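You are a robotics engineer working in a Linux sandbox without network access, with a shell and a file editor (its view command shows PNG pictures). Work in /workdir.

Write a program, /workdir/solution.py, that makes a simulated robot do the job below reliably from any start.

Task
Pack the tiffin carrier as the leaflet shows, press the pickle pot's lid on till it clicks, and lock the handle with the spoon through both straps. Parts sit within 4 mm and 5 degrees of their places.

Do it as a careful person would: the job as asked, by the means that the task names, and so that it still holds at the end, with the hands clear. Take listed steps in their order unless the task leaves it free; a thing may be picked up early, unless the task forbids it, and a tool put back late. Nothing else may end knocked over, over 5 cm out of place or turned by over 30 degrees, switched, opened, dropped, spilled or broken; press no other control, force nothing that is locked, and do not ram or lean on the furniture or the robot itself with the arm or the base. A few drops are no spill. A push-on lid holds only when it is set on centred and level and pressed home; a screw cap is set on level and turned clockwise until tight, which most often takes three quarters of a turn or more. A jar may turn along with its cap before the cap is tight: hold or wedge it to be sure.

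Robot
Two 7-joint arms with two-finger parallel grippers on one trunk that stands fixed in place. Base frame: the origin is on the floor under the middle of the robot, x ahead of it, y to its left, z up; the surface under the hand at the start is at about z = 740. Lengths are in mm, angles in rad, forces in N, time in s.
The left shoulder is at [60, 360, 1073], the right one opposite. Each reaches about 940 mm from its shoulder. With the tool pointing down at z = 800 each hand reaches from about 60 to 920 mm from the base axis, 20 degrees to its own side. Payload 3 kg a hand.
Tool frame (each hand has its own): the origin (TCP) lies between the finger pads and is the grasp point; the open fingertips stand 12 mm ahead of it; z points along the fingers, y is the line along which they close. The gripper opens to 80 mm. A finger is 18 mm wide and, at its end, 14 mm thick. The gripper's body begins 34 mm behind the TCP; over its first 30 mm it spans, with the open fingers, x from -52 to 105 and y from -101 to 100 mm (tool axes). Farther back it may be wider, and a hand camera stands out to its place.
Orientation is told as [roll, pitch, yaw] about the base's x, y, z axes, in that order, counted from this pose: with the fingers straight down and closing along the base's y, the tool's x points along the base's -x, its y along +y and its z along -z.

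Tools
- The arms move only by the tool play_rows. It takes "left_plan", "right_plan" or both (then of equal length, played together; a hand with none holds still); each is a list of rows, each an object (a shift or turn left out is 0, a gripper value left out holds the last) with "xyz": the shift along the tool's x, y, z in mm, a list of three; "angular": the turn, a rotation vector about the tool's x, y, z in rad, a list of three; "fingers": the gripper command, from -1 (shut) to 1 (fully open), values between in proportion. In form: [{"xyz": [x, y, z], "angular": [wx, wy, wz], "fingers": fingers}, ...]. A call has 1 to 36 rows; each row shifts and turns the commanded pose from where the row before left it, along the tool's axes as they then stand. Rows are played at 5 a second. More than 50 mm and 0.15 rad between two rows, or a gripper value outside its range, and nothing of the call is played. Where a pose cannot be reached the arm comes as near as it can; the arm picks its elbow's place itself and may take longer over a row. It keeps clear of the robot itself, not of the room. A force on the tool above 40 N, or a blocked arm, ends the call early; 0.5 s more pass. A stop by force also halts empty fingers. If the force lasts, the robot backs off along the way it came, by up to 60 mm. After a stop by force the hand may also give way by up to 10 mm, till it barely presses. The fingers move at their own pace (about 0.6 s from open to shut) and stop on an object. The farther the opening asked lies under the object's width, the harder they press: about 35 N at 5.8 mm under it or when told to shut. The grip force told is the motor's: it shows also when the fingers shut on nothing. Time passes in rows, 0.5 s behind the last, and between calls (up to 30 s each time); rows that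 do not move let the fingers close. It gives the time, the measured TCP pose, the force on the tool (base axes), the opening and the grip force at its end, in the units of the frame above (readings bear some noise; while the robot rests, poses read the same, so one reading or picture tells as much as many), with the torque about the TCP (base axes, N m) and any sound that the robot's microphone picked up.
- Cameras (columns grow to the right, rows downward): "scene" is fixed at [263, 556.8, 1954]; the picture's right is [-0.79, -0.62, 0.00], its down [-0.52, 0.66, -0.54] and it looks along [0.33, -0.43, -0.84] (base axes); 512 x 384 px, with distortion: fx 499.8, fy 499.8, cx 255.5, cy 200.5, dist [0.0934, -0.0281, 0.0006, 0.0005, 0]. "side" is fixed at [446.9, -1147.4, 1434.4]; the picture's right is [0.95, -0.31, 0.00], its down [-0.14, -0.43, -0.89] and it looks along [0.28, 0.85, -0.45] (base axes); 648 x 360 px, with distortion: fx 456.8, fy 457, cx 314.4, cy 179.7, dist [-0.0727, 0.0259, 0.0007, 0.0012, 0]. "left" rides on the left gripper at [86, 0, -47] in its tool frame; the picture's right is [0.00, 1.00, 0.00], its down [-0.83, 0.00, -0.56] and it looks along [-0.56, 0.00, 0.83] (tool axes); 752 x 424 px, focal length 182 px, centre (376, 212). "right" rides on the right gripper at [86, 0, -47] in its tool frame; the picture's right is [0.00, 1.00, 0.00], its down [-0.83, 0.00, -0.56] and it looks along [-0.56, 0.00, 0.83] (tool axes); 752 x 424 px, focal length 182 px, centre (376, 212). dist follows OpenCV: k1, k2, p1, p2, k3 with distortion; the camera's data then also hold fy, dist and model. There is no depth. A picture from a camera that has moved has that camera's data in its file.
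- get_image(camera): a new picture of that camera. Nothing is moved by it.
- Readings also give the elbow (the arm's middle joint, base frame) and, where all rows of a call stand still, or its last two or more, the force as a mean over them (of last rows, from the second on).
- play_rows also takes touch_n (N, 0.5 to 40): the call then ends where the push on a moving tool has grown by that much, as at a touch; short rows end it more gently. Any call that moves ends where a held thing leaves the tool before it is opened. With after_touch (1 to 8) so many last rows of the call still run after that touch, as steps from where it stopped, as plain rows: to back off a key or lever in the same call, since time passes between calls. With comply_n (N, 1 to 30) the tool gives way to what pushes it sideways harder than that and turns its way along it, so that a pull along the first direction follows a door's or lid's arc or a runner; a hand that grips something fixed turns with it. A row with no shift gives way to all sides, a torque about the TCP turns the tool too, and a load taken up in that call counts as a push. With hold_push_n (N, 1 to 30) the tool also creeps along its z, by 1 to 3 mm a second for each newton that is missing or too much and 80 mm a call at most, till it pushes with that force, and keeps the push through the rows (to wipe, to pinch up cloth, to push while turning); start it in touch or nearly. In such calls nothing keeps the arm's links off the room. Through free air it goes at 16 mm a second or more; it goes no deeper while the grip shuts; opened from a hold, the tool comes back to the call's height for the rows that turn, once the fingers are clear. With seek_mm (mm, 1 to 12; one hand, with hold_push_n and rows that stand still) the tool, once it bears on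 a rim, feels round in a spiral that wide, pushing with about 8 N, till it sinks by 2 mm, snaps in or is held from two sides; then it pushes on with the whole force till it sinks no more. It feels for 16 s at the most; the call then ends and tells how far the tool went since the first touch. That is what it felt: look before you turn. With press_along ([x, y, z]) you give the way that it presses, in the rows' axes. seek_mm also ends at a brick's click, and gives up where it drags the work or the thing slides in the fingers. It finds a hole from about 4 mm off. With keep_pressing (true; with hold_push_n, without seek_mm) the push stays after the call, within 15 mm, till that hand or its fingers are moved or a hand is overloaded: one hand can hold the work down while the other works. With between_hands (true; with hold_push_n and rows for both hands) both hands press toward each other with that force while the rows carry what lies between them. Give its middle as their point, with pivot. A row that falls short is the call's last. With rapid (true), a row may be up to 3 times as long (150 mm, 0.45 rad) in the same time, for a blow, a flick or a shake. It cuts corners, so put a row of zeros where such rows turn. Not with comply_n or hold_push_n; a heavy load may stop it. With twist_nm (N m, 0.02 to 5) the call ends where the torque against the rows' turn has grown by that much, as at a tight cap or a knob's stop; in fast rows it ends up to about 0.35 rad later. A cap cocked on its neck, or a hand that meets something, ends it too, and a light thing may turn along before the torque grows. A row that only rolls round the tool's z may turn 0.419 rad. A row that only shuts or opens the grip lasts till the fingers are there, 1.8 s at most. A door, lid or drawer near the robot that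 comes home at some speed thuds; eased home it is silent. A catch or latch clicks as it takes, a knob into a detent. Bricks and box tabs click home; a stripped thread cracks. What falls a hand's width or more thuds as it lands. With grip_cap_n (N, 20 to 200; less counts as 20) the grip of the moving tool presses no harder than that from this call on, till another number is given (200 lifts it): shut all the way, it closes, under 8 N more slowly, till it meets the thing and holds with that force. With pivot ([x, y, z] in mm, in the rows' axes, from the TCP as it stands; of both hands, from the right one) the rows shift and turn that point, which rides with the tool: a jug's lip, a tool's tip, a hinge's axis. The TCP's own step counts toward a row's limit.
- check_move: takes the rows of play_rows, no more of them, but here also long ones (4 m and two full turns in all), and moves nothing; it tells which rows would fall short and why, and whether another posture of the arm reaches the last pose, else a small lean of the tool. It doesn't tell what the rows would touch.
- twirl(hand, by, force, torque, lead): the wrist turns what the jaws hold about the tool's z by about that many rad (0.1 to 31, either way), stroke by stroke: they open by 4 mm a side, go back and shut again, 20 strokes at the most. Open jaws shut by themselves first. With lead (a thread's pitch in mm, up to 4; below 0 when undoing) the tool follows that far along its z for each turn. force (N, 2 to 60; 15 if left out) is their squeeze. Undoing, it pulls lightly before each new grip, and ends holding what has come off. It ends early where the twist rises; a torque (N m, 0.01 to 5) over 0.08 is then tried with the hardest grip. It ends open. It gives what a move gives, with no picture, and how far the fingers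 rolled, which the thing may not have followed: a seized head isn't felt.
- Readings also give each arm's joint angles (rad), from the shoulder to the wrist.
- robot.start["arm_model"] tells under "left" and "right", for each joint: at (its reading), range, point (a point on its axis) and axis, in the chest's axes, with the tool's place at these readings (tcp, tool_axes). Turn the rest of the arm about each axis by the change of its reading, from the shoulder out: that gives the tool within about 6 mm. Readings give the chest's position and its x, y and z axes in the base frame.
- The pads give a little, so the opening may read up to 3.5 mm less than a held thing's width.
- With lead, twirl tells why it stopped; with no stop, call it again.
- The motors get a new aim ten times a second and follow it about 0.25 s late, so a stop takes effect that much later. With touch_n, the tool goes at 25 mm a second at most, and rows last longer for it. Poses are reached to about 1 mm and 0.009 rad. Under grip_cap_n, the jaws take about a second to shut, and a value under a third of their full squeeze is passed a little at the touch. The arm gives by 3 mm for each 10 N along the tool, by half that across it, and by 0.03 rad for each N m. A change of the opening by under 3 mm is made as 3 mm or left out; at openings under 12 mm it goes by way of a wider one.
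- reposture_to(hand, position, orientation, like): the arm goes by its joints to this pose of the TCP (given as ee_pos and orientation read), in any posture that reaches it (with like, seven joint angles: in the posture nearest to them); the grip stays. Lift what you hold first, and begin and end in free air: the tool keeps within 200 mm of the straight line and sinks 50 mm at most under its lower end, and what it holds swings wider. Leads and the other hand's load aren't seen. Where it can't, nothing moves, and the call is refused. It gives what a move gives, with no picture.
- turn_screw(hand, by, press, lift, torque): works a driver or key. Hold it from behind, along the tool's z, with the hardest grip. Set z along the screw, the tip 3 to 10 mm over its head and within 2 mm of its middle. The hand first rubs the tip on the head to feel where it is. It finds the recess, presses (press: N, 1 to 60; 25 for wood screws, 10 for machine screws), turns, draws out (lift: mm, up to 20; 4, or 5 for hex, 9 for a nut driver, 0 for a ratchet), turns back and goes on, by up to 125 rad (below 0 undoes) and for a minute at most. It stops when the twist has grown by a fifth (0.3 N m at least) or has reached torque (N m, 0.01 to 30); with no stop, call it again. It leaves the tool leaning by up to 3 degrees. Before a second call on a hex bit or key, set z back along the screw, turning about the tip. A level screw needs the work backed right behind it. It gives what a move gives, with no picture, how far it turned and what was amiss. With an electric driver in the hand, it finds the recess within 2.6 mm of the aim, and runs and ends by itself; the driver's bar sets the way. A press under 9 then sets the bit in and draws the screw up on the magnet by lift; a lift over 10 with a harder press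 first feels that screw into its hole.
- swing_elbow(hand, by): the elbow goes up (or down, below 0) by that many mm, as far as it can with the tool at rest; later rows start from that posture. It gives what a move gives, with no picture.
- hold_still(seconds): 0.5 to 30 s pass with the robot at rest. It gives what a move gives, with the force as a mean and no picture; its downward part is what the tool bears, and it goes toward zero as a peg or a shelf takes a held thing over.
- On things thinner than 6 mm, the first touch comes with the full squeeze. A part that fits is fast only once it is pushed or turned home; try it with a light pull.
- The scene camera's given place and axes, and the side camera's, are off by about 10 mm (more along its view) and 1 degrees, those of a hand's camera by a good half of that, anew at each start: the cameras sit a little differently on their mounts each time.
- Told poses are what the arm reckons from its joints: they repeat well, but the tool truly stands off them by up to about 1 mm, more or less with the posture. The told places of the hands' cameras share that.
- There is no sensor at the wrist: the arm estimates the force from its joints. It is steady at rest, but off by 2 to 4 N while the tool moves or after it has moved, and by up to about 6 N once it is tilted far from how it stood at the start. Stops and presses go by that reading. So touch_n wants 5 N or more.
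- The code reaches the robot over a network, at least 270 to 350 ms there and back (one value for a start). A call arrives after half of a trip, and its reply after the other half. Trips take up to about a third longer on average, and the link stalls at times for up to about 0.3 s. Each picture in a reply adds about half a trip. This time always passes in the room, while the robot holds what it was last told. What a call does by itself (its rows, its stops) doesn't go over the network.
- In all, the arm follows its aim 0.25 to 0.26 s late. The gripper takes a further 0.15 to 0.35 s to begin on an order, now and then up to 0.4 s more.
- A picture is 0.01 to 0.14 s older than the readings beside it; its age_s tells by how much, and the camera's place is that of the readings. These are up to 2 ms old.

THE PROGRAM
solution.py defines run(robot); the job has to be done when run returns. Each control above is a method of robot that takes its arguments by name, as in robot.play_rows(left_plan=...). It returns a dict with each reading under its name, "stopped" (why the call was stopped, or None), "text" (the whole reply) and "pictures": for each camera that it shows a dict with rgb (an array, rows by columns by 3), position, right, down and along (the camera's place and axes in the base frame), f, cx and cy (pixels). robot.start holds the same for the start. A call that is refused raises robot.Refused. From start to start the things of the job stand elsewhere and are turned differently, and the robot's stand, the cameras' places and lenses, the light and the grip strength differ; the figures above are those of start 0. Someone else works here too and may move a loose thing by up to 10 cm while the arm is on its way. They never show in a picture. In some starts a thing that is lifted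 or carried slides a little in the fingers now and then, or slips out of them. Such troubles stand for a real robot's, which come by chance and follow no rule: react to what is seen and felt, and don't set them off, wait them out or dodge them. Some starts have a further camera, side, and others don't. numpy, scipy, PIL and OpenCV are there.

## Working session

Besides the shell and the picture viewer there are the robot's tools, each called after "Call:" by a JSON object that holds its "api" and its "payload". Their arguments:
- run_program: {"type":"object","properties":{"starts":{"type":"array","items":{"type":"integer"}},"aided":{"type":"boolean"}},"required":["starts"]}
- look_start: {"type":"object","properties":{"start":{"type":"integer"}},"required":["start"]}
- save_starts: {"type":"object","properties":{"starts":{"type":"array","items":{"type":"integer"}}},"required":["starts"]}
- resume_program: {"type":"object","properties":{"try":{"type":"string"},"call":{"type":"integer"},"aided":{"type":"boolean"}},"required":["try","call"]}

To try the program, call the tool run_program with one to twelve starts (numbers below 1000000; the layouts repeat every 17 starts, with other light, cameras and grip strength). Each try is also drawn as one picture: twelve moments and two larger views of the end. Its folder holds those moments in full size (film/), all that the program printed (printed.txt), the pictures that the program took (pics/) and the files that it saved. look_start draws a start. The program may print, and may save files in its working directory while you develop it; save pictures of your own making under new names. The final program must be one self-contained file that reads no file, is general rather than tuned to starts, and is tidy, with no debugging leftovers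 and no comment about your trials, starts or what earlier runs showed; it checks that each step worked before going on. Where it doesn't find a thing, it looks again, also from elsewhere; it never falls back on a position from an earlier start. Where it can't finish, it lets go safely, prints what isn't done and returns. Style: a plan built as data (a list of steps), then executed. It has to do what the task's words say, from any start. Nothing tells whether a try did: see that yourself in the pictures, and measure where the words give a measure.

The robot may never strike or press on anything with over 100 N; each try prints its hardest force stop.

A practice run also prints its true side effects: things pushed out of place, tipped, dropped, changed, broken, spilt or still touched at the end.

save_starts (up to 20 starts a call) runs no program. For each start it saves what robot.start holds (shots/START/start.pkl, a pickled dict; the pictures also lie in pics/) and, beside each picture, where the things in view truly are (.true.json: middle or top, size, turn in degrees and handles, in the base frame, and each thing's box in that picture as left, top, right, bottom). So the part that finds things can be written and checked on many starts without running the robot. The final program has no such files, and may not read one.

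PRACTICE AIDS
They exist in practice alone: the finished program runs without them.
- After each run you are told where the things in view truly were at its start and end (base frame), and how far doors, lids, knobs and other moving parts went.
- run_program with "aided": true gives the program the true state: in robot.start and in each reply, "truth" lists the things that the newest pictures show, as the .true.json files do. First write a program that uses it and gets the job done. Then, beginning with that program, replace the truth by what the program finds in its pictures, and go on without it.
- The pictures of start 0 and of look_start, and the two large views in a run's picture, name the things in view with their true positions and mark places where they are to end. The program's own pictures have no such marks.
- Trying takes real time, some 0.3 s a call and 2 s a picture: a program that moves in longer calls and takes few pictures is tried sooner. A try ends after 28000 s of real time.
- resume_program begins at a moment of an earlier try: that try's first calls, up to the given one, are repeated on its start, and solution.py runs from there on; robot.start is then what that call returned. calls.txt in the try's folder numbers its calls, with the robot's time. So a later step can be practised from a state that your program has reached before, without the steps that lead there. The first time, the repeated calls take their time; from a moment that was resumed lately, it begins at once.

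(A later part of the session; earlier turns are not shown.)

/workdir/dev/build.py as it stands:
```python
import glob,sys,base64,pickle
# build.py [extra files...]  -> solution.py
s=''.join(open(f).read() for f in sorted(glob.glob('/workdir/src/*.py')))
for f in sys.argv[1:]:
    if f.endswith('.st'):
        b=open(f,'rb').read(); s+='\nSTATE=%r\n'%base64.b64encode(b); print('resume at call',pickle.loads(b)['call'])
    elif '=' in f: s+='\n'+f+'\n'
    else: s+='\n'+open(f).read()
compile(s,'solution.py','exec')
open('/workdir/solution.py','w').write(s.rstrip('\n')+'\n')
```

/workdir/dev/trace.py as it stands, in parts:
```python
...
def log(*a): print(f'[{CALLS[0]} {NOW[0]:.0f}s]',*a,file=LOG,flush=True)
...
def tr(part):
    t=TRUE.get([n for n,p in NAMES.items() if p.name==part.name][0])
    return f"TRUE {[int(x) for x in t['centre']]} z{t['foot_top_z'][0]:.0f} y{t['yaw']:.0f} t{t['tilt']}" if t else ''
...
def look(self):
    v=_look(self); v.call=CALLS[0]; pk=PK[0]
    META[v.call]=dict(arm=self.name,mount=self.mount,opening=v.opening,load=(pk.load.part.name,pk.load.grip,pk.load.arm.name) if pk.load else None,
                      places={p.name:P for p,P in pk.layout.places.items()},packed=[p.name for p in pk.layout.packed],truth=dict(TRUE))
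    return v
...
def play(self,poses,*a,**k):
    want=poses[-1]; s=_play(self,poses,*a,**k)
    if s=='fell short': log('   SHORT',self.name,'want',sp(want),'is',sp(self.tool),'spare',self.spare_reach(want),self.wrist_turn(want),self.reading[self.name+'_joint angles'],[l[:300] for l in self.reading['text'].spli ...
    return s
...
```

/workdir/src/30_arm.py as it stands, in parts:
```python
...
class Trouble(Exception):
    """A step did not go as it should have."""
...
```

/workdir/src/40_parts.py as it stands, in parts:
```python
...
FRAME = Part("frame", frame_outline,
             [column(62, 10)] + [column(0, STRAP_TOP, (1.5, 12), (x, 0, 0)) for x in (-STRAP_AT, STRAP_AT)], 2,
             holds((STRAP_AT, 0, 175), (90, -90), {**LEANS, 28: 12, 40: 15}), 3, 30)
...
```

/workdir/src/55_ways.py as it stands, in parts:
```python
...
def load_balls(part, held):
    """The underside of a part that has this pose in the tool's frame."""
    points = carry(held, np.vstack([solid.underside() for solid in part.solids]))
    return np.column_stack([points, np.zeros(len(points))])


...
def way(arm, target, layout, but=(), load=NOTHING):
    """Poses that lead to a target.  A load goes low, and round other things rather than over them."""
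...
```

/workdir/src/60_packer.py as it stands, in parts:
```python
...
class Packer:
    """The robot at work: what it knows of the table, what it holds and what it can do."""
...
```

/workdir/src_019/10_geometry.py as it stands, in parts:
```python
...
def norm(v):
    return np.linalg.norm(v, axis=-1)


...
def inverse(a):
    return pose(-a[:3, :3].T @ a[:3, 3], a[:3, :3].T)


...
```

```bash
cd /workdir && cut -c1-180 runs/053_start300011/log.txt | tail -n +12 | grep -v "confirms"
```

```text
[328 542s] TOLD [-0. -0. -0.]
[328 542s] MOUNT [ 2.1  4.7 -0.3] [ 0.9 -0.2  0. ]
[341 570s] TOLD [-0.  0.  0.]
[341 570s] MOUNT [ 1.5  3.8 -5. ] [-0.1  0.2  0.1]
[341 570s]  detect leaflet [938.1 -99.2 740. ] y3.3 t0.0 0.81/325 TRUE [1035, -92, 873] z740 y-87 t0
[350 595s]  detect handle None TRUE [806, -172, 755] z727 y-170 t116
[350 595s]  detect handle None TRUE [806, -172, 755] z727 y-170 t116
[350 595s]  detect handle [ 804.1 -170.1  740.3] y10.3 t0.0 0.88/508 TRUE [806, -172, 755] z727 y-170 t116
[350 595s]    as_it_lies outline d [-0.  -0.1  0.3] [-0.2 -0.   0. ] 0.87/506 [ 804.2 -170.2  740.3] y10.3 t0.2 TRUE [806, -172, 755] z727 y-170 t116
[350 595s]    as_it_lies outline d [0.  0.  0.3] [ 0.  0. -0.] 0.87/507 [ 804.2 -170.1  740.3] y10.3 t0.0 TRUE [806, -172, 755] z727 y-170 t116
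[350 595s] ===== 9 slip the handle over both straps
[350 595s] TAKE handle right lean -0.0 cost 11.4 to [ 804.1 -170.1  740. ] y10.3 t0.0
[353 609s]    take outline d [ 0.9 -0.3 -1.2] [ 0.   0.  -0.1] 0.96/156 [ 805.1 -170.3  738.8] y10.2 t0.0 TRUE [806, -172, 755] z727 y-170 t116
[355 611s]    take outline d [ 0.3 -0.1 -1. ] [0.  0.  0.1] 0.91/241 [ 805.4 -170.4  739. ] y10.3 t0.0 TRUE [806, -172, 755] z727 y-170 t116
[357 615s]    take outline d [-0.6  0.   0. ] [0. 0. 0.] 0.87/315 [ 804.8 -170.5  740. ] y10.3 t0.0 TRUE [806, -172, 755] z727 y-170 t116
[361 619s]    held [-0.5  0.4 -0.2] [0.5 0.1 0.2] 0.75/49 disp0.9 o3.9 at [ 805.6 -170.   753.5] y10.5 t0.2 TRUE [806, -171, 769] z741 y-170 t115
[380 670s]    REPOSTURE right [0.747, -0.871, -0.84, 2.555, -0.634, 1.309, 0.304] [-0.138, -0.564, -0.096, 2.594, -0.061, 1.108, -0.194] [419.4, -449.7, 1080.1] [-0.004, -0.001, 0.
[381 670s]    held [ 0.3 -0.5 -0.7] [-0.5  1.1  0.1] 0.66/109 disp2.2 o15.9 at [ 577.7  202.3 1046.7] y-3.1 t24.2 TRUE [567, 203, 1070] z1018 y177 t24
[384 681s]    held [-0.2 -0.2  0.8] [-0.4 -0.7 -0.1] 0.81/125 disp1.9 o15.9 at [648.7 268.7 753.9] y-179.6 t0.3 TRUE [649, 269, 780] z753 y0 t1
[386 686s]    STOP stopped in row 10 (left hand): the force on the tool changed by as muc [650.3, 271.2, 778.9] [420.0, -449.9, 1079.9]
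[390 690s]    locate handle d [-0.   0.2 -0.8] [0.  0.2 0. ] 0.79/176 [650.  269.8 739.2] y-180.0 t0.2 TRUE [649, 270, 765] z740 y0 t0
[394 694s]    locate handle d [ 0.1  0.2 -0.7] [ 0.   0.3 -0. ] 0.74/510 [649.9 269.8 739.3] y180.0 t0.3 TRUE [649, 270, 765] z740 y0 t0
[394 694s] TAKE handle left lean -0.0 cost 1.1 to [702. 100. 910.] y-111.0 t0.0
[397 702s]    take handle d [-0.3  0.4 -0.6] [0. 0. 0.] 0.94/207 [649.7 270.1 739.4] y0.0 t0.0 TRUE [649, 270, 765] z740 y0 t0
[399 704s]    take handle d [ 0.2 -0.  -0.7] [0. 0. 0.] 0.91/399 [649.9 270.1 739.3] y0.0 t0.0 TRUE [649, 270, 765] z740 y0 t0
[401 707s]    take handle d [ 0.1  0.  -0.8] [0. 0. 0.] 0.87/547 [650.  270.1 739.2] y0.1 t0.0 TRUE [649, 270, 765] z740 y0 t0
[405 712s]    held [-0.1  0.3 -1.4] [0.3 0.2 0. ] 0.89/120 disp1.7 o15.3 at [650.  269.4 754.3] y0.1 t0.3 TRUE [649, 270, 779] z754 y0 t0
[407 719s]    held [ 0.1 -0.1 -0.4] [-0.  0.  0.] 0.82/108 disp0.4 o15.0 at [636.7 124.5 946.1] y-111.3 t0.3 TRUE [636, 125, 972] z947 y-111 t0
[407 719s]    gauge outline d [-0.1  0.7 -0.6] [0.  0.  1.2] 0.80/188 [701.3 100.1 739.4] y70.2 t0.0 TRUE [702, 100, 837] z740 y69 t0
[409 721s]    held [ 0.1  0.  -0. ] [-0. -0.  0.] 0.74/94 disp0.1 o15.0 at [700.5 100.7 947. ] y-109.9 t0.2 TRUE [700, 102, 973] z948 y-110 t0
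[409 721s]    gauge outline d [ 0.1  0.1 -0.5] [ 0.  0. -0.] 0.78/252 [701.3 100.3 739.5] y70.2 t0.0 TRUE [702, 100, 837] z740 y69 t0
[411 724s]    held [0.  0.2 0. ] [ 0.1 -0.  -0. ] 0.72/91 disp0.2 o15.0 at [701.4 100.  940.9] y-109.4 t0.3 TRUE [701, 101, 967] z942 y-110 t0
[411 724s]    gauge outline d [-0.2  0.  -0.5] [ 0.   0.  -1.6] 0.77/331 [701.2 100.1 739.5] y68.6 t0.0 TRUE [702, 100, 837] z740 y69 t0
[413 726s]    held [ 0.   0.1 -0.1] [ 0.1  0.1 -0. ] 0.70/91 disp0.3 o15.0 at [701.4  99.8 929. ] y-111.4 t0.1 TRUE [701, 101, 955] z930 y-112 t0
[415 729s]    held [ 0.2  0.6 -0. ] [ 0.7 -0.2  0.1] 0.69/88 disp0.8 o15.0 at [701.8 100.4 919.1] y-111.3 t0.0 TRUE [701, 101, 946] z920 y-111 t0
[416 734s]    STOP stopped in row 13 (left hand): the force on the tool changed by as muc [701.0, 101.0, 949.1] [420.1, -449.8, 1079.9]
[420 738s]    locate handle d [ 0.3  0.4 -1.3] [-0.6  0.3 -0.1] 0.51/78 [701.5  99.7 908.7] y-111.5 t0.7 TRUE [701, 101, 935] z910 y-111 t0
[424 742s]    locate handle d [ 0.2  0.4 -1.3] [-0.4  0.2 -0. ] 0.54/238 [701.5  99.8 908.7] y-111.4 t0.5 TRUE [701, 101, 935] z910 y-111 t0
[425 744s] DONE
```

```bash
cd /workdir && cat > dev/drop.py <<'EOF'
# ---- development only: let parts go on the way
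DROP={'pot lid':1,'tiffin lid':1,'handle':1,'spoon':1}; RNG=[None]; LATE=0.55
_go=Packer.go
def go(self,arm,target):
    L=self.load
    if RNG[0] is None: RNG[0]=np.random.default_rng(int(abs(sum(np.sum(p) for p in self.arms[0].reading['left_joint angles']))*1e4)+int(NOW[0]*10))
    if L and arm is L.arm and DROP.get(L.part.name) and sys._getframe(1).f_code.co_name in('line_up','lock'):
        DROP[L.part.name]-=1
        poses=way(arm,target,self.layout,[L.part],load_balls(L.part,inverse(L.grip)))
        k=int(len(poses)*RNG[0].uniform(LATE,1.0))+1
        arm.play(poses[:k])
        at=arm.aim@inverse(L.grip)
        log('DROP',L.part.name,f'row {k}/{len(poses)} height {at[2,3]-740:.0f} from frame {norm((at-self.layout.places[FRAME])[:2,3]):.0f}')
        arm.play([arm.aim]+poses[k:k+1],L.part.width+12)
        arm.play([arm.aim]*3); arm.look(); log('LANDED',tr(L.part))
        raise Trouble('dropped on purpose')
    return _go(self,arm,target)
Packer.go=go
EOF
python3 dev/build.py dev/trace_quiet.py dev/drop.py; tail -4 dev/trace.py >> dev/trace_quiet.py; python3 dev/build.py dev/trace_quiet.py dev/drop.py; cat dev/summ.py
```

```text
import sys,re,glob
for d in sys.argv[1:]:
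    try: L=open(d+'/log.txt').read().split('\n')
    except: continue
    lo={}
    for l in L:
        m=re.match(r'\[\d+ \d+s\] +(take|held|gauge|locate|watch|thread|lock|press|detect) .*? (\d\.\d\d)/(\d+)',l)
        if m: lo[m.group(1)]=min(lo.get(m.group(1),1),float(m.group(2)))
    print('##',d.split('/')[1],L[-2][:40],' '.join(f'{k}{v:.2f}' for k,v in lo.items()))
    for l in L:
        if any(k in l for k in('TROUBLE','SHORT','left the tool','GAVE','REPOSTURE')) or ('MOVED' in l and '-m' in sys.argv): print('  ',l[:190]) if 'ended early (stopped' not in l else 0
```

Call:
{"api": "run_program", "payload": {"starts": [0,1,2,3,4,5,6,7,8,9,10,11], "aided": true}}

```text
start 0: the program ran to its end; ended at 819 s after 522 calls; force stops 0; side effects: none; picture: runs/054_start0/film.png
truly, at the start (base frame, mm): tiffin frame middle [831.0, -1.0, 837.0], turned -177.0 degrees; chicken rice tin middle [651.0, 153.0, 766.0], turned -88.0 degrees; curry tin middle [831.0, -208.0, 766.0], turned 103.0 degrees; salad tin middle [846.0, 207.0, 766.0], turned 78.0 degrees; pickle pot middle [746.0, 353.0, 754.0], turned 118.0 degrees; tiffin lid middle [661.0, -288.0, 754.0], turned -31.0 degrees; tiffin handle middle [830.0, -376.0, 765.0], turned 74.0 degrees; tiffin spoon middle [653.0, -28.0, 759.0], turned -75.0 degrees; pickle pot lid middle [656.0, 379.0, 746.0], turned -33.0 degrees; spoon rest middle [653.0, -28.0, 749.0], turned -75.0 degrees
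truly, at the end (base frame, mm): tiffin frame middle [732.0, 41.0, 837.0], turned -111.0 degrees; chicken rice tin middle [732.0, 41.0, 770.0], turned -89.0 degrees; curry tin middle [732.0, 41.0, 816.0], turned 69.0 degrees; salad tin middle [732.0, 42.0, 862.0], turned 37.0 degrees; pickle pot middle [732.0, 41.0, 860.0], turned 48.0 degrees; tiffin lid middle [731.0, 42.0, 896.0], turned 143.0 degrees; tiffin handle middle [731.0, 41.0, 935.0], turned -110.0 degrees; tiffin spoon middle [728.0, 30.0, 915.0], turned -111.0 degrees; pickle pot lid middle [732.0, 41.0, 872.0], turned -87.0 degrees
Trying to set the curry tin on the rice tin: the curry tin is not where it was.
Trying to lay the pot's lid on the pot: dropped on purpose.
Trying to lay the tiffin lid on the salad tin: dropped on purpose.
Trying to slip the handle over both straps: dropped on purpose.
Trying to lock the handle with the spoon through both straps: dropped on purpose.
done

start 1: the program ran to its end; ended at 536 s after 314 calls; force stops 0; side effects: none; picture: runs/054_start1/film.png
truly, at the start (base frame, mm): tiffin frame middle [814.0, 30.0, 837.0], turned 44.0 degrees; chicken rice tin middle [664.0, 269.0, 766.0], turned -92.0 degrees; curry tin middle [808.0, -133.0, 766.0], turned 179.0 degrees; salad tin middle [825.0, 257.0, 766.0], turned -179.0 degrees; pickle pot middle [683.0, 490.0, 754.0], turned -124.0 degrees; tiffin lid middle [612.0, -159.0, 754.0], turned -90.0 degrees; tiffin handle middle [720.0, -372.0, 765.0], turned -80.0 degrees; tiffin spoon middle [605.0, 94.0, 759.0], turned -110.0 degrees; pickle pot lid middle [589.0, 429.0, 746.0], turned -44.0 degrees; spoon rest middle [605.0, 94.0, 749.0], turned -110.0 degrees
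truly, at the end (base frame, mm): tiffin frame middle [725.0, 85.0, 837.0], turned 69.0 degrees; chicken rice tin middle [724.0, 86.0, 770.0], turned 154.0 degrees; curry tin middle [725.0, 86.0, 816.0], turned -151.0 degrees; salad tin middle [724.0, 86.0, 862.0], turned 131.0 degrees; pickle pot middle [724.0, 88.0, 860.0], turned 161.0 degrees; tiffin lid middle [612.0, -159.0, 754.0], turned -90.0 degrees; tiffin handle middle [720.0, -372.0, 765.0], turned -80.0 degrees; tiffin spoon middle [605.0, 94.0, 759.0], turned -110.0 degrees; pickle pot lid middle [679.0, 154.0, 748.0], turned -124.0 degrees
Trying to lay the pot's lid on the pot: dropped on purpose.
Trying to lay the pot's lid on the pot: the pot lid lies the other way up.
Trying to lay the pot's lid on the pot: the pot lid is not where it was.
Trying to lay the pot's lid on the pot: the pot lid lies the other way up.
Trying to lay the pot's lid on the pot: the pot lid is not where it was.
Trying to lay the pot's lid on the pot: the pot lid lies the other way up.
Trying to lay the pot's lid on the pot: the pot lid is not where it was.
Trying to lay the pot's lid on the pot: the pot lid lies the other way up.
Trying to lay the pot's lid on the pot: the pot lid is not where it was.
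Trying to lay the pot's lid on the pot: the pot lid lies the other way up.
Not done: lay the pot's lid on the pot

start 2: the program ran to its end; ended at 1631 s after 928 calls; force stops 0; side effects: none; picture: runs/054_start2/film.png
truly, at the start (base frame, mm): tiffin frame middle [802.0, -85.0, 837.0], turned -75.0 degrees; chicken rice tin middle [676.0, 281.0, 766.0], turned -172.0 degrees; curry tin middle [804.0, -370.0, 766.0], turned -65.0 degrees; salad tin middle [737.0, 71.0, 766.0], turned 177.0 degrees; pickle pot middle [791.0, 230.0, 754.0], turned 23.0 degrees; tiffin lid middle [627.0, -173.0, 754.0], turned -108.0 degrees; tiffin handle middle [619.0, -311.0, 765.0], turned 11.0 degrees; tiffin spoon middle [596.0, 22.0, 759.0], turned -101.0 degrees; pickle pot lid middle [630.0, 420.0, 746.0], turned -74.0 degrees; spoon rest middle [596.0, 22.0, 749.0], turned -101.0 degrees
truly, at the end (base frame, mm): tiffin frame middle [754.0, -67.0, 837.0], turned -89.0 degrees; chicken rice tin middle [754.0, -67.0, 770.0], turned 99.0 degrees; curry tin middle [753.0, -67.0, 816.0], turned 26.0 degrees; salad tin middle [751.0, -67.0, 862.0], turned -171.0 degrees; pickle pot middle [751.0, -67.0, 860.0], turned -27.0 degrees; tiffin lid middle [573.0, 63.0, 755.0], turned -103.0 degrees; tiffin handle middle [619.0, -311.0, 765.0], turned 11.0 degrees; tiffin spoon middle [549.0, 42.0, 742.0], turned -100.0 degrees; pickle pot lid middle [751.0, -67.0, 872.0], turned -152.0 degrees
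Trying to lay the pot's lid on the pot: dropped on purpose.
Trying to lay the tiffin lid on the salad tin: dropped on purpose.
Trying to lay the tiffin lid on the salad tin: the tiffin lid is not to be seen.
Trying to lay the tiffin lid on the salad tin: the tiffin lid is not to be seen.
Trying to lay the tiffin lid on the salad tin: the tiffin lid is not to be seen.
Trying to lay the tiffin lid on the salad tin: the tiffin lid is not to be seen.
Trying to lay the tiffin lid on the salad tin: the tiffin lid is not to be seen.
Trying to lay the tiffin lid on the salad tin: the tiffin lid is not to be seen.
Trying to lay the tiffin lid on the salad tin: the tiffin lid is not to be seen.
Trying to lay the tiffin lid on the salad tin: the tiffin lid is not to be seen.
Trying to lay the tiffin lid on the salad tin: the tiffin lid is not to be seen.
Not done: lay the tiffin lid on the salad tin

start 3: the program ran to its end; ended at 668 s after 412 calls; force stops 0; side effects: none; picture: runs/054_start3/film.png
truly, at the start (base frame, mm): tiffin frame middle [751.0, 225.0, 837.0], turned -89.0 degrees; chicken rice tin middle [653.0, 412.0, 766.0], turned -87.0 degrees; curry tin middle [839.0, 6.0, 766.0], turned -26.0 degrees; salad tin middle [808.0, 396.0, 766.0], turned 25.0 degrees; pickle pot middle [665.0, 519.0, 754.0], turned -1.0 degrees; tiffin lid middle [614.0, -17.0, 754.0], turned -80.0 degrees; tiffin handle middle [760.0, -194.0, 765.0], turned 125.0 degrees; tiffin spoon middle [609.0, 189.0, 759.0], turned -106.0 degrees; pickle pot lid middle [750.0, 573.0, 746.0], turned -47.0 degrees; spoon rest middle [609.0, 189.0, 749.0], turned -106.0 degrees
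truly, at the end (base frame, mm): tiffin frame middle [727.0, 215.0, 837.0], turned -111.0 degrees; chicken rice tin middle [728.0, 215.0, 770.0], turned 163.0 degrees; curry tin middle [729.0, 214.0, 816.0], turned -166.0 degrees; salad tin middle [728.0, 214.0, 862.0], turned -65.0 degrees; pickle pot middle [728.0, 214.0, 860.0], turned 19.0 degrees; tiffin lid middle [728.0, 214.0, 896.0], turned 117.0 degrees; tiffin handle middle [923.0, 268.0, 755.0], turned 24.0 degrees; tiffin spoon middle [609.0, 189.0, 759.0], turned -106.0 degrees; pickle pot lid middle [728.0, 214.0, 872.0], turned 82.0 degrees
Trying to lay the pot's lid on the pot: dropped on purpose.
Trying to lay the tiffin lid on the salad tin: dropped on purpose.
Trying to slip the handle over both straps: dropped on purpose.
Trying to slip the handle over both straps: no arm can bring the handle to its place.
Trying to slip the handle over both straps: no arm can bring the handle to its place.
Trying to slip the handle over both straps: no arm can bring the handle to its place.
Trying to slip the handle over both straps: no arm can bring the handle to its place.
Trying to slip the handle over both straps: no arm can bring the handle to its place.
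Trying to slip the handle over both straps: no arm can bring the handle to its place.
Trying to slip the handle over both straps: no arm can bring the handle to its place.
Trying to slip the handle over both straps: no arm can bring the handle to its place.
Trying to slip the handle over both straps: no arm can bring the handle to its place.
Not done: slip the handle over both straps

start 4: the program ran to its end; ended at 1680 s after 950 calls; force stops 1, the hardest at 40 N; side effects: tf lid on the floor; picture: runs/054_start4/film.png
truly, at the start (base frame, mm): tiffin frame middle [772.0, 64.0, 837.0], turned -90.0 degrees; chicken rice tin middle [642.0, 296.0, 766.0], turned 104.0 degrees; curry tin middle [791.0, -137.0, 766.0], turned -91.0 degrees; salad tin middle [848.0, 328.0, 766.0], turned -77.0 degrees; pickle pot middle [846.0, 468.0, 754.0], turned -64.0 degrees; tiffin lid middle [627.0, -119.0, 754.0], turned -166.0 degrees; tiffin handle middle [659.0, -332.0, 765.0], turned -72.0 degrees; tiffin spoon middle [585.0, 98.0, 759.0], turned -76.0 degrees; pickle pot lid middle [743.0, 465.0, 746.0], turned 8.0 degrees; spoon rest middle [585.0, 98.0, 749.0], turned -76.0 degrees
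truly, at the end (base frame, mm): tiffin frame middle [676.0, 125.0, 837.0], turned -110.0 degrees; chicken rice tin middle [677.0, 124.0, 770.0], turned 3.0 degrees; curry tin middle [677.0, 125.0, 816.0], turned -41.0 degrees; salad tin middle [678.0, 124.0, 862.0], turned 172.0 degrees; pickle pot middle [678.0, 124.0, 860.0], turned -155.0 degrees; tiffin lid middle [272.0, 122.0, 14.0], turned 121.0 degrees; tiffin handle middle [659.0, -332.0, 765.0], turned -72.0 degrees; tiffin spoon middle [590.0, 99.0, 759.0], turned -71.0 degrees; pickle pot lid middle [678.0, 124.0, 872.0], turned 132.0 degrees
Trying to lay the pot's lid on the pot: dropped on purpose.
Trying to lay the tiffin lid on the salad tin: dropped on purpose.
Trying to lay the tiffin lid on the salad tin: the tiffin lid is not to be seen.
Trying to lay the tiffin lid on the salad tin: the tiffin lid is not to be seen.
Trying to lay the tiffin lid on the salad tin: the tiffin lid is not to be seen.
Trying to lay the tiffin lid on the salad tin: the tiffin lid is not to be seen.
Trying to lay the tiffin lid on the salad tin: the tiffin lid is not to be seen.
Trying to lay the tiffin lid on the salad tin: the tiffin lid is not to be seen.
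Trying to lay the tiffin lid on the salad tin: the tiffin lid is not to be seen.
Trying to lay the tiffin lid on the salad tin: the tiffin lid is not to be seen.
Trying to lay the tiffin lid on the salad tin: the tiffin lid is not to be seen.
Not done: lay the tiffin lid on the salad tin

start 5: the program ran to its end; ended at 1541 s after 874 calls; force stops 0; side effects: tf pot lid on the floor; picture: runs/054_start5/film.png
truly, at the start (base frame, mm): tiffin frame middle [775.0, -163.0, 837.0], turned -8.0 degrees; chicken rice tin middle [652.0, 23.0, 766.0], turned -63.0 degrees; curry tin middle [843.0, -380.0, 766.0], turned 13.0 degrees; salad tin middle [825.0, 30.0, 766.0], turned 60.0 degrees; pickle pot middle [604.0, 157.0, 754.0], turned -136.0 degrees; tiffin lid middle [670.0, -385.0, 754.0], turned -12.0 degrees; tiffin handle middle [648.0, -578.0, 765.0], turned 160.0 degrees; tiffin spoon middle [655.0, -192.0, 759.0], turned -87.0 degrees; pickle pot lid middle [685.0, 263.0, 746.0], turned 37.0 degrees; spoon rest middle [655.0, -192.0, 749.0], turned -87.0 degrees
truly, at the end (base frame, mm): tiffin frame middle [736.0, -91.0, 837.0], turned -91.0 degrees; chicken rice tin middle [736.0, -90.0, 770.0], turned -14.0 degrees; curry tin middle [736.0, -91.0, 816.0], turned 78.0 degrees; salad tin middle [737.0, -92.0, 862.0], turned 48.0 degrees; pickle pot middle [736.0, -93.0, 860.0], turned -129.0 degrees; tiffin lid middle [670.0, -385.0, 754.0], turned -12.0 degrees; tiffin handle middle [648.0, -578.0, 765.0], turned 160.0 degrees; tiffin spoon middle [655.0, -192.0, 759.0], turned -87.0 degrees; pickle pot lid middle [1021.0, 729.0, 6.0], turned 51.0 degrees
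Trying to lay the pot's lid on the pot: dropped on purpose.
Trying to lay the pot's lid on the pot: the pot lid is not to be seen.
Trying to lay the pot's lid on the pot: the pot lid is not to be seen.
Trying to lay the pot's lid on the pot: the pot lid is not to be seen.
Trying to lay the pot's lid on the pot: the pot lid is not to be seen.
Trying to lay the pot's lid on the pot: the pot lid is not to be seen.
Trying to lay the pot's lid on the pot: the pot lid is not to be seen.
Trying to lay the pot's lid on the pot: the pot lid is not to be seen.
Trying to lay the pot's lid on the pot: the pot lid is not to be seen.
Trying to lay the pot's lid on the pot: the pot lid is not to be seen.
Not done: lay the pot's lid on the pot

start 6: the program ran to its end; ended at 2080 s after 1071 calls; force stops 0; side effects: none; picture: runs/054_start6/film.png
truly, at the start (base frame, mm): tiffin frame middle [813.0, 85.0, 837.0], turned -96.0 degrees; chicken rice tin middle [581.0, 283.0, 766.0], turned -84.0 degrees; curry tin middle [831.0, -162.0, 766.0], turned -132.0 degrees; salad tin middle [840.0, 252.0, 766.0], turned -111.0 degrees; pickle pot middle [691.0, 276.0, 754.0], turned 40.0 degrees; tiffin lid middle [636.0, -197.0, 754.0], turned -78.0 degrees; tiffin handle middle [656.0, -354.0, 765.0], turned -78.0 degrees; tiffin spoon middle [627.0, 18.0, 759.0], turned -116.0 degrees; pickle pot lid middle [734.0, 414.0, 746.0], turned 4.0 degrees; spoon rest middle [627.0, 18.0, 749.0], turned -116.0 degrees
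truly, at the end (base frame, mm): tiffin frame middle [714.0, -15.0, 837.0], turned -109.0 degrees; chicken rice tin middle [715.0, -16.0, 770.0], turned 174.0 degrees; curry tin middle [715.0, -15.0, 816.0], turned -172.0 degrees; salad tin middle [714.0, -15.0, 862.0], turned 173.0 degrees; pickle pot middle [714.0, -15.0, 860.0], turned -19.0 degrees; tiffin lid middle [715.0, -15.0, 896.0], turned -97.0 degrees; tiffin handle middle [714.0, -16.0, 935.0], turned -110.0 degrees; tiffin spoon middle [709.0, -27.0, 915.0], turned -109.0 degrees; pickle pot lid middle [714.0, -15.0, 872.0], turned -56.0 degrees
Trying to set the salad tin on the curry tin: a move ended early (stopped in row 4 (left hand): the held thing left the tool; the commanded pose is now the measured one).
Trying to set the salad tin on the curry tin: a move ended early (stopped in row 6 (left hand): the held thing left the tool; the commanded pose is now the measured one).
Trying to lay the pot's lid on the pot: the pot lid is not in the fingers.
Trying to lay the pot's lid on the pot: dropped on purpose.
Trying to lay the tiffin lid on the salad tin: dropped on purpose.
Trying to slip the handle over both straps: dropped on purpose.
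Trying to slip the handle over both straps: no arm can get at the handle.
Trying to slip the handle over both straps: no arm can get at the handle.
Trying to slip the handle over both straps: no arm can get at the handle.
Trying to slip the handle over both straps: no arm can get at the handle.
Trying to slip the handle over both straps: no arm can get at the handle.
Trying to lock the handle with the spoon through both straps: dropped on purpose.
done

start 7: the program ran to its end; ended at 1784 s after 994 calls; force stops 0; side effects: none; picture: runs/054_start7/film.png
truly, at the start (base frame, mm): tiffin frame middle [730.0, 1.0, 837.0], turned -57.0 degrees; chicken rice tin middle [658.0, 214.0, 766.0], turned -37.0 degrees; curry tin middle [790.0, -207.0, 766.0], turned 178.0 degrees; salad tin middle [919.0, 189.0, 766.0], turned -147.0 degrees; pickle pot middle [846.0, 370.0, 754.0], turned 6.0 degrees; tiffin lid middle [653.0, -184.0, 754.0], turned 3.0 degrees; tiffin handle middle [639.0, -367.0, 765.0], turned 53.0 degrees; tiffin spoon middle [584.0, -2.0, 759.0], turned -79.0 degrees; pickle pot lid middle [709.0, 347.0, 746.0], turned 91.0 degrees; spoon rest middle [584.0, -2.0, 749.0], turned -79.0 degrees; leaflet middle [1010.0, -138.0, 873.0], turned -101.0 degrees
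truly, at the end (base frame, mm): tiffin frame middle [667.0, 66.0, 837.0], turned -111.0 degrees; chicken rice tin middle [667.0, 65.0, 770.0], turned -97.0 degrees; curry tin middle [668.0, 66.0, 816.0], turned -134.0 degrees; salad tin middle [668.0, 66.0, 862.0], turned 24.0 degrees; pickle pot middle [668.0, 66.0, 860.0], turned -65.0 degrees; tiffin lid middle [770.0, -88.0, 754.0], turned 54.0 degrees; tiffin handle middle [639.0, -367.0, 765.0], turned 53.0 degrees; tiffin spoon middle [584.0, -2.0, 759.0], turned -79.0 degrees; pickle pot lid middle [668.0, 66.0, 872.0], turned -117.0 degrees
Trying to lay the pot's lid on the pot: dropped on purpose.
Trying to lay the tiffin lid on the salad tin: dropped on purpose.
Trying to lay the tiffin lid on the salad tin: the tiffin lid is not to be seen.
Trying to lay the tiffin lid on the salad tin: the tiffin lid is not to be seen.
Trying to lay the tiffin lid on the salad tin: the tiffin lid is not to be seen.
Trying to lay the tiffin lid on the salad tin: the tiffin lid is not to be seen.
Trying to lay the tiffin lid on the salad tin: the tiffin lid is not to be seen.
Trying to lay the tiffin lid on the salad tin: the tiffin lid is not to be seen.
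Trying to lay the tiffin lid on the salad tin: the tiffin lid is not to be seen.
Trying to lay the tiffin lid on the salad tin: the tiffin lid is not to be seen.
Trying to lay the tiffin lid on the salad tin: the tiffin lid is not to be seen.
Not done: lay the tiffin lid on the salad tin

start 8: the program ran to its end; ended at 1368 s after 829 calls; force stops 1, the hardest at 40 N; side effects: none; picture: runs/054_start8/film.png
truly, at the start (base frame, mm): tiffin frame middle [809.0, 120.0, 837.0], turned -46.0 degrees; chicken rice tin middle [626.0, 280.0, 766.0], turned 94.0 degrees; curry tin middle [907.0, -106.0, 766.0], turned -104.0 degrees; salad tin middle [952.0, 286.0, 766.0], turned -91.0 degrees; pickle pot middle [776.0, 446.0, 754.0], turned 22.0 degrees; tiffin lid middle [670.0, -316.0, 754.0], turned 147.0 degrees; tiffin handle middle [815.0, -334.0, 765.0], turned -65.0 degrees; tiffin spoon middle [669.0, -93.0, 759.0], turned -93.0 degrees; pickle pot lid middle [679.0, 439.0, 746.0], turned -140.0 degrees; spoon rest middle [669.0, -93.0, 749.0], turned -93.0 degrees
truly, at the end (base frame, mm): tiffin frame middle [649.0, 84.0, 837.0], turned -111.0 degrees; chicken rice tin middle [650.0, 85.0, 770.0], turned -11.0 degrees; curry tin middle [649.0, 84.0, 816.0], turned -129.0 degrees; salad tin middle [649.0, 84.0, 862.0], turned 29.0 degrees; pickle pot middle [649.0, 84.0, 860.0], turned -60.0 degrees; tiffin lid middle [649.0, 84.0, 896.0], turned -170.0 degrees; tiffin handle middle [650.0, 85.0, 935.0], turned -111.0 degrees; tiffin spoon middle [633.0, -88.0, 743.0], turned -97.0 degrees; pickle pot lid middle [649.0, 84.0, 872.0], turned -50.0 degrees
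Trying to lay the pot's lid on the pot: dropped on purpose.
Trying to lay the pot's lid on the pot: the pot lid is not where it was.
Trying to lay the pot's lid on the pot: a move ended early (stopped in row 19 (left hand): the held thing left the tool; the commanded pose is now the measured one).
Trying to lay the pot's lid on the pot: the pot lid lies the other way up.
Trying to lay the tiffin lid on the salad tin: dropped on purpose.
Trying to slip the handle over both straps: dropped on purpose.
Trying to lock the handle with the spoon through both straps: the spoon is not where it was.
Trying to lock the handle with the spoon through both straps: dropped on purpose.
Trying to lock the handle with the spoon through both straps: the spoon is not in the fingers.
Trying to lock the handle with the spoon through both straps: the spoon is not in the fingers.
Trying to lock the handle with the spoon through both straps: the spoon is not in the fingers.
Trying to lock the handle with the spoon through both straps: the spoon is not in the fingers.
Trying to lock the handle with the spoon through both straps: the spoon is not in the fingers.
Trying to lock the handle with the spoon through both straps: the spoon is not in the fingers.
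Trying to lock the handle with the spoon through both straps: the spoon is not in the fingers.
Trying to lock the handle with the spoon through both straps: the spoon is not in the fingers.
Not done: lock the handle with the spoon through both straps

start 9: the program ran to its end; ended at 2284 s after 936 calls; force stops 0; side effects: none; picture: runs/054_start9/film.png
truly, at the start (base frame, mm): tiffin frame middle [749.0, 50.0, 837.0], turned 66.0 degrees; chicken rice tin middle [634.0, 248.0, 766.0], turned 124.0 degrees; curry tin middle [797.0, -173.0, 766.0], turned 77.0 degrees; salad tin middle [829.0, 277.0, 766.0], turned -107.0 degrees; pickle pot middle [602.0, 460.0, 754.0], turned 25.0 degrees; tiffin lid middle [629.0, -179.0, 754.0], turned -63.0 degrees; tiffin handle middle [728.0, -387.0, 765.0], turned 34.0 degrees; tiffin spoon middle [586.0, 28.0, 759.0], turned -119.0 degrees; pickle pot lid middle [801.0, 435.0, 746.0], turned 59.0 degrees; spoon rest middle [586.0, 28.0, 749.0], turned -119.0 degrees
truly, at the end (base frame, mm): tiffin frame middle [749.0, 50.0, 837.0], turned 66.0 degrees; chicken rice tin middle [750.0, 50.0, 770.0], turned 31.0 degrees; curry tin middle [750.0, 50.0, 816.0], turned 113.0 degrees; salad tin middle [749.0, 50.0, 862.0], turned 169.0 degrees; pickle pot middle [750.0, 50.0, 860.0], turned -59.0 degrees; tiffin lid middle [934.0, -179.0, 754.0], turned 51.0 degrees; tiffin handle middle [784.0, 11.0, 913.0], turned 66.0 degrees; tiffin spoon middle [586.0, 28.0, 759.0], turned -119.0 degrees; pickle pot lid middle [750.0, 50.0, 872.0], turned -14.0 degrees
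Trying to lay the pot's lid on the pot: dropped on purpose.
Trying to lay the tiffin lid on the salad tin: dropped on purpose.
Trying to slip the handle over both straps: dropped on purpose.
Trying to slip the handle over both straps: the handle is not to be seen.
Trying to slip the handle over both straps: the handle is not to be seen.
Trying to slip the handle over both straps: the handle is not to be seen.
Trying to slip the handle over both straps: the handle is not to be seen.
Trying to slip the handle over both straps: the handle is not to be seen.
Trying to slip the handle over both straps: the handle is not to be seen.
Trying to slip the handle over both straps: the handle is not to be seen.
Trying to slip the handle over both straps: the handle is not to be seen.
Trying to slip the handle over both straps: the handle is not to be seen.
Not done: slip the handle over both straps

start 10: the program ran to its end; ended at 1403 s after 857 calls; force stops 5, the hardest at 50 N; side effects: none; picture: runs/054_start10/film.png
truly, at the start (base frame, mm): tiffin frame middle [756.0, 14.0, 837.0], turned 147.0 degrees; chicken rice tin middle [676.0, 271.0, 766.0], turned 82.0 degrees; curry tin middle [807.0, -190.0, 766.0], turned 98.0 degrees; salad tin middle [838.0, 246.0, 766.0], turned -13.0 degrees; pickle pot middle [695.0, 158.0, 754.0], turned -98.0 degrees; tiffin lid middle [639.0, -206.0, 754.0], turned 158.0 degrees; tiffin handle middle [679.0, -446.0, 765.0], turned 130.0 degrees; tiffin spoon middle [599.0, 66.0, 759.0], turned -70.0 degrees; pickle pot lid middle [819.0, 363.0, 746.0], turned 119.0 degrees; spoon rest middle [599.0, 66.0, 749.0], turned -70.0 degrees
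truly, at the end (base frame, mm): tiffin frame middle [798.0, -53.0, 837.0], turned 52.0 degrees; chicken rice tin middle [800.0, -54.0, 770.0], turned -29.0 degrees; curry tin middle [802.0, -55.0, 816.0], turned 152.0 degrees; salad tin middle [803.0, -55.0, 862.0], turned -64.0 degrees; pickle pot middle [803.0, -54.0, 860.0], turned -115.0 degrees; tiffin lid middle [803.0, -55.0, 896.0], turned -137.0 degrees; tiffin handle middle [793.0, -67.0, 936.0], turned 49.0 degrees; tiffin spoon middle [716.0, -159.0, 745.0], turned -94.0 degrees; pickle pot lid middle [803.0, -54.0, 872.0], turned 102.0 degrees; spoon rest middle [599.0, 66.0, 749.0], turned -70.0 degrees
Trying to stand the frame where both hands reach it: the frame is not where it was.
Trying to lay the pot's lid on the pot: dropped on purpose.
Trying to lay the tiffin lid on the salad tin: dropped on purpose.
Trying to slip the handle over both straps: dropped on purpose.
Trying to lock the handle with the spoon through both straps: dropped on purpose.
Trying to lock the handle with the spoon through both straps: the spoon does not go through the straps.
Trying to lock the handle with the spoon through both straps: the spoon does not go through the straps.
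Trying to lock the handle with the spoon through both straps: the spoon is not where it was set down.
Trying to lock the handle with the spoon through both straps: the spoon does not go through the straps.
Trying to lock the handle with the spoon through both straps: the frame is not where it was.
Trying to lock the handle with the spoon through both straps: a move ended early (stopped in row 8 (right hand): the force on the tool passed its limit at 48 N (the readings are from after the stop); the commanded pose is now the measured one).
Trying to lock the handle with the spoon through both straps: a move ended early (stopped in row 4 (right hand): the force on the tool passed its limit at 50 N (the readings are from after the stop); the commanded pose is now the measured one).
Trying to lock the handle with the spoon through both straps: a move ended early (stopped in row 4 (right hand): the force on the tool passed its limit at 46 N (the readings are from after the stop); the commanded pose is now the measured one).
Trying to lock the handle with the spoon through both straps: a move ended early (stopped in row 4 (right hand): the force on the tool passed its limit at 45 N (the readings are from after the stop); the commanded pose is now the measured one).
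While leaving the work: a move ended early (stopped in row 4 (right hand): the force on the tool passed its limit at 49 N (the readings are from after the stop); the commanded pose is now the measured one).
While leaving the work: a move ended early (stopped in row 6 (right hand): the held thing left the tool; the commanded pose is now the measured one).
Not done: lock the handle with the spoon through both straps

start 11: the program crashed; ended at 714 s after 407 calls; force stops 0; side effects: tf lid on the floor; picture: runs/054_start11/film.png
truly, at the start (base frame, mm): tiffin frame middle [819.0, 104.0, 837.0], turned 45.0 degrees; chicken rice tin middle [639.0, 364.0, 766.0], turned 105.0 degrees; curry tin middle [750.0, -137.0, 766.0], turned 176.0 degrees; salad tin middle [806.0, 282.0, 766.0], turned -103.0 degrees; pickle pot middle [741.0, 516.0, 754.0], turned -30.0 degrees; tiffin lid middle [595.0, -100.0, 754.0], turned 118.0 degrees; tiffin handle middle [812.0, -325.0, 765.0], turned 60.0 degrees; tiffin spoon middle [559.0, 169.0, 759.0], turned -85.0 degrees; pickle pot lid middle [676.0, 205.0, 746.0], turned -98.0 degrees; spoon rest middle [559.0, 169.0, 749.0], turned -85.0 degrees
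truly, at the end (base frame, mm): tiffin frame middle [738.0, 96.0, 837.0], turned 70.0 degrees; chicken rice tin middle [738.0, 96.0, 770.0], turned 7.0 degrees; curry tin middle [737.0, 96.0, 816.0], turned -123.0 degrees; salad tin middle [737.0, 97.0, 862.0], turned -156.0 degrees; pickle pot middle [738.0, 97.0, 860.0], turned -110.0 degrees; tiffin lid middle [387.0, -157.0, 14.0], turned 74.0 degrees; tiffin handle middle [812.0, -325.0, 765.0], turned 60.0 degrees; tiffin spoon middle [559.0, 169.0, 759.0], turned -85.0 degrees; pickle pot lid middle [738.0, 97.0, 872.0], turned -38.0 degrees; socket switch middle [1227.0, -300.0, 1147.0], turned to -7.0 degrees (shut -7.0, open 7.0)
truly, parts that move: socket switch turns from -7 (shut) to 7 (open) degrees: -7 at the start, -7 to -7 on the way, -7 at the end
Trying to lay the pot's lid on the pot: dropped on purpose.
Trying to lay the tiffin lid on the salad tin: dropped on purpose.
Traceback (most recent call last):
  File "solution.py", line 2367, in run
    if not pk.carry_out(step):
           ~~~~~~~~~~~~^^^^^^
  File "solution.py", line 2203, in carry_out
    self.recover()
    ~~~~~~~~~~~~^^
  File "solution.py", line 2193, in recover
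    self.search(self.astray[0])
    ~~~~~~~~~~~^^^^^^^^^^^^^^^^
  File "solution.py", line 1738, in search
    views = [view for y in (450, 150, -150, -450) for view in self.views_of(x, y)]
                                                              ~~~~~~~~~~~~~^^^^^^
  File "solution.py", line 1709, in views_of
    views.append(arm.look())
                 ~~~~~~~~^^
  File "solution.py", line 2299, in look
    v=_look(self); v.call=CALLS[0]; pk=PK[0]
  File "solution.py", line 621, in look
    reply = self.robot.get_image(camera=self.name)
  File "solution.py", line 2286, in get_image
    def get_image(s,**k): return note(robot.get_image(**k))
                                 ~~~~^^^^^^^^^^^^^^^^^^^^^^
  File "solution.py", line 2280, in note
    CALLS[0]+=1; NOW[0]=r.get('time_s',NOW[0]); take_truth(r)
                                                ~~~~~~~~~~^^^
  File "solution.py", line 2274, in take_truth
    if o and (norm(np.subtract(o['centre'],k['centre']))>2.5 or abs(o['tilt']-k['tilt'])>1) and not (pk and pk.load and forms(pk.load.part)[0] is NAMES.get(k['name'])):
                                                                    ~^^^^^^^^
KeyError: 'tilt'
```

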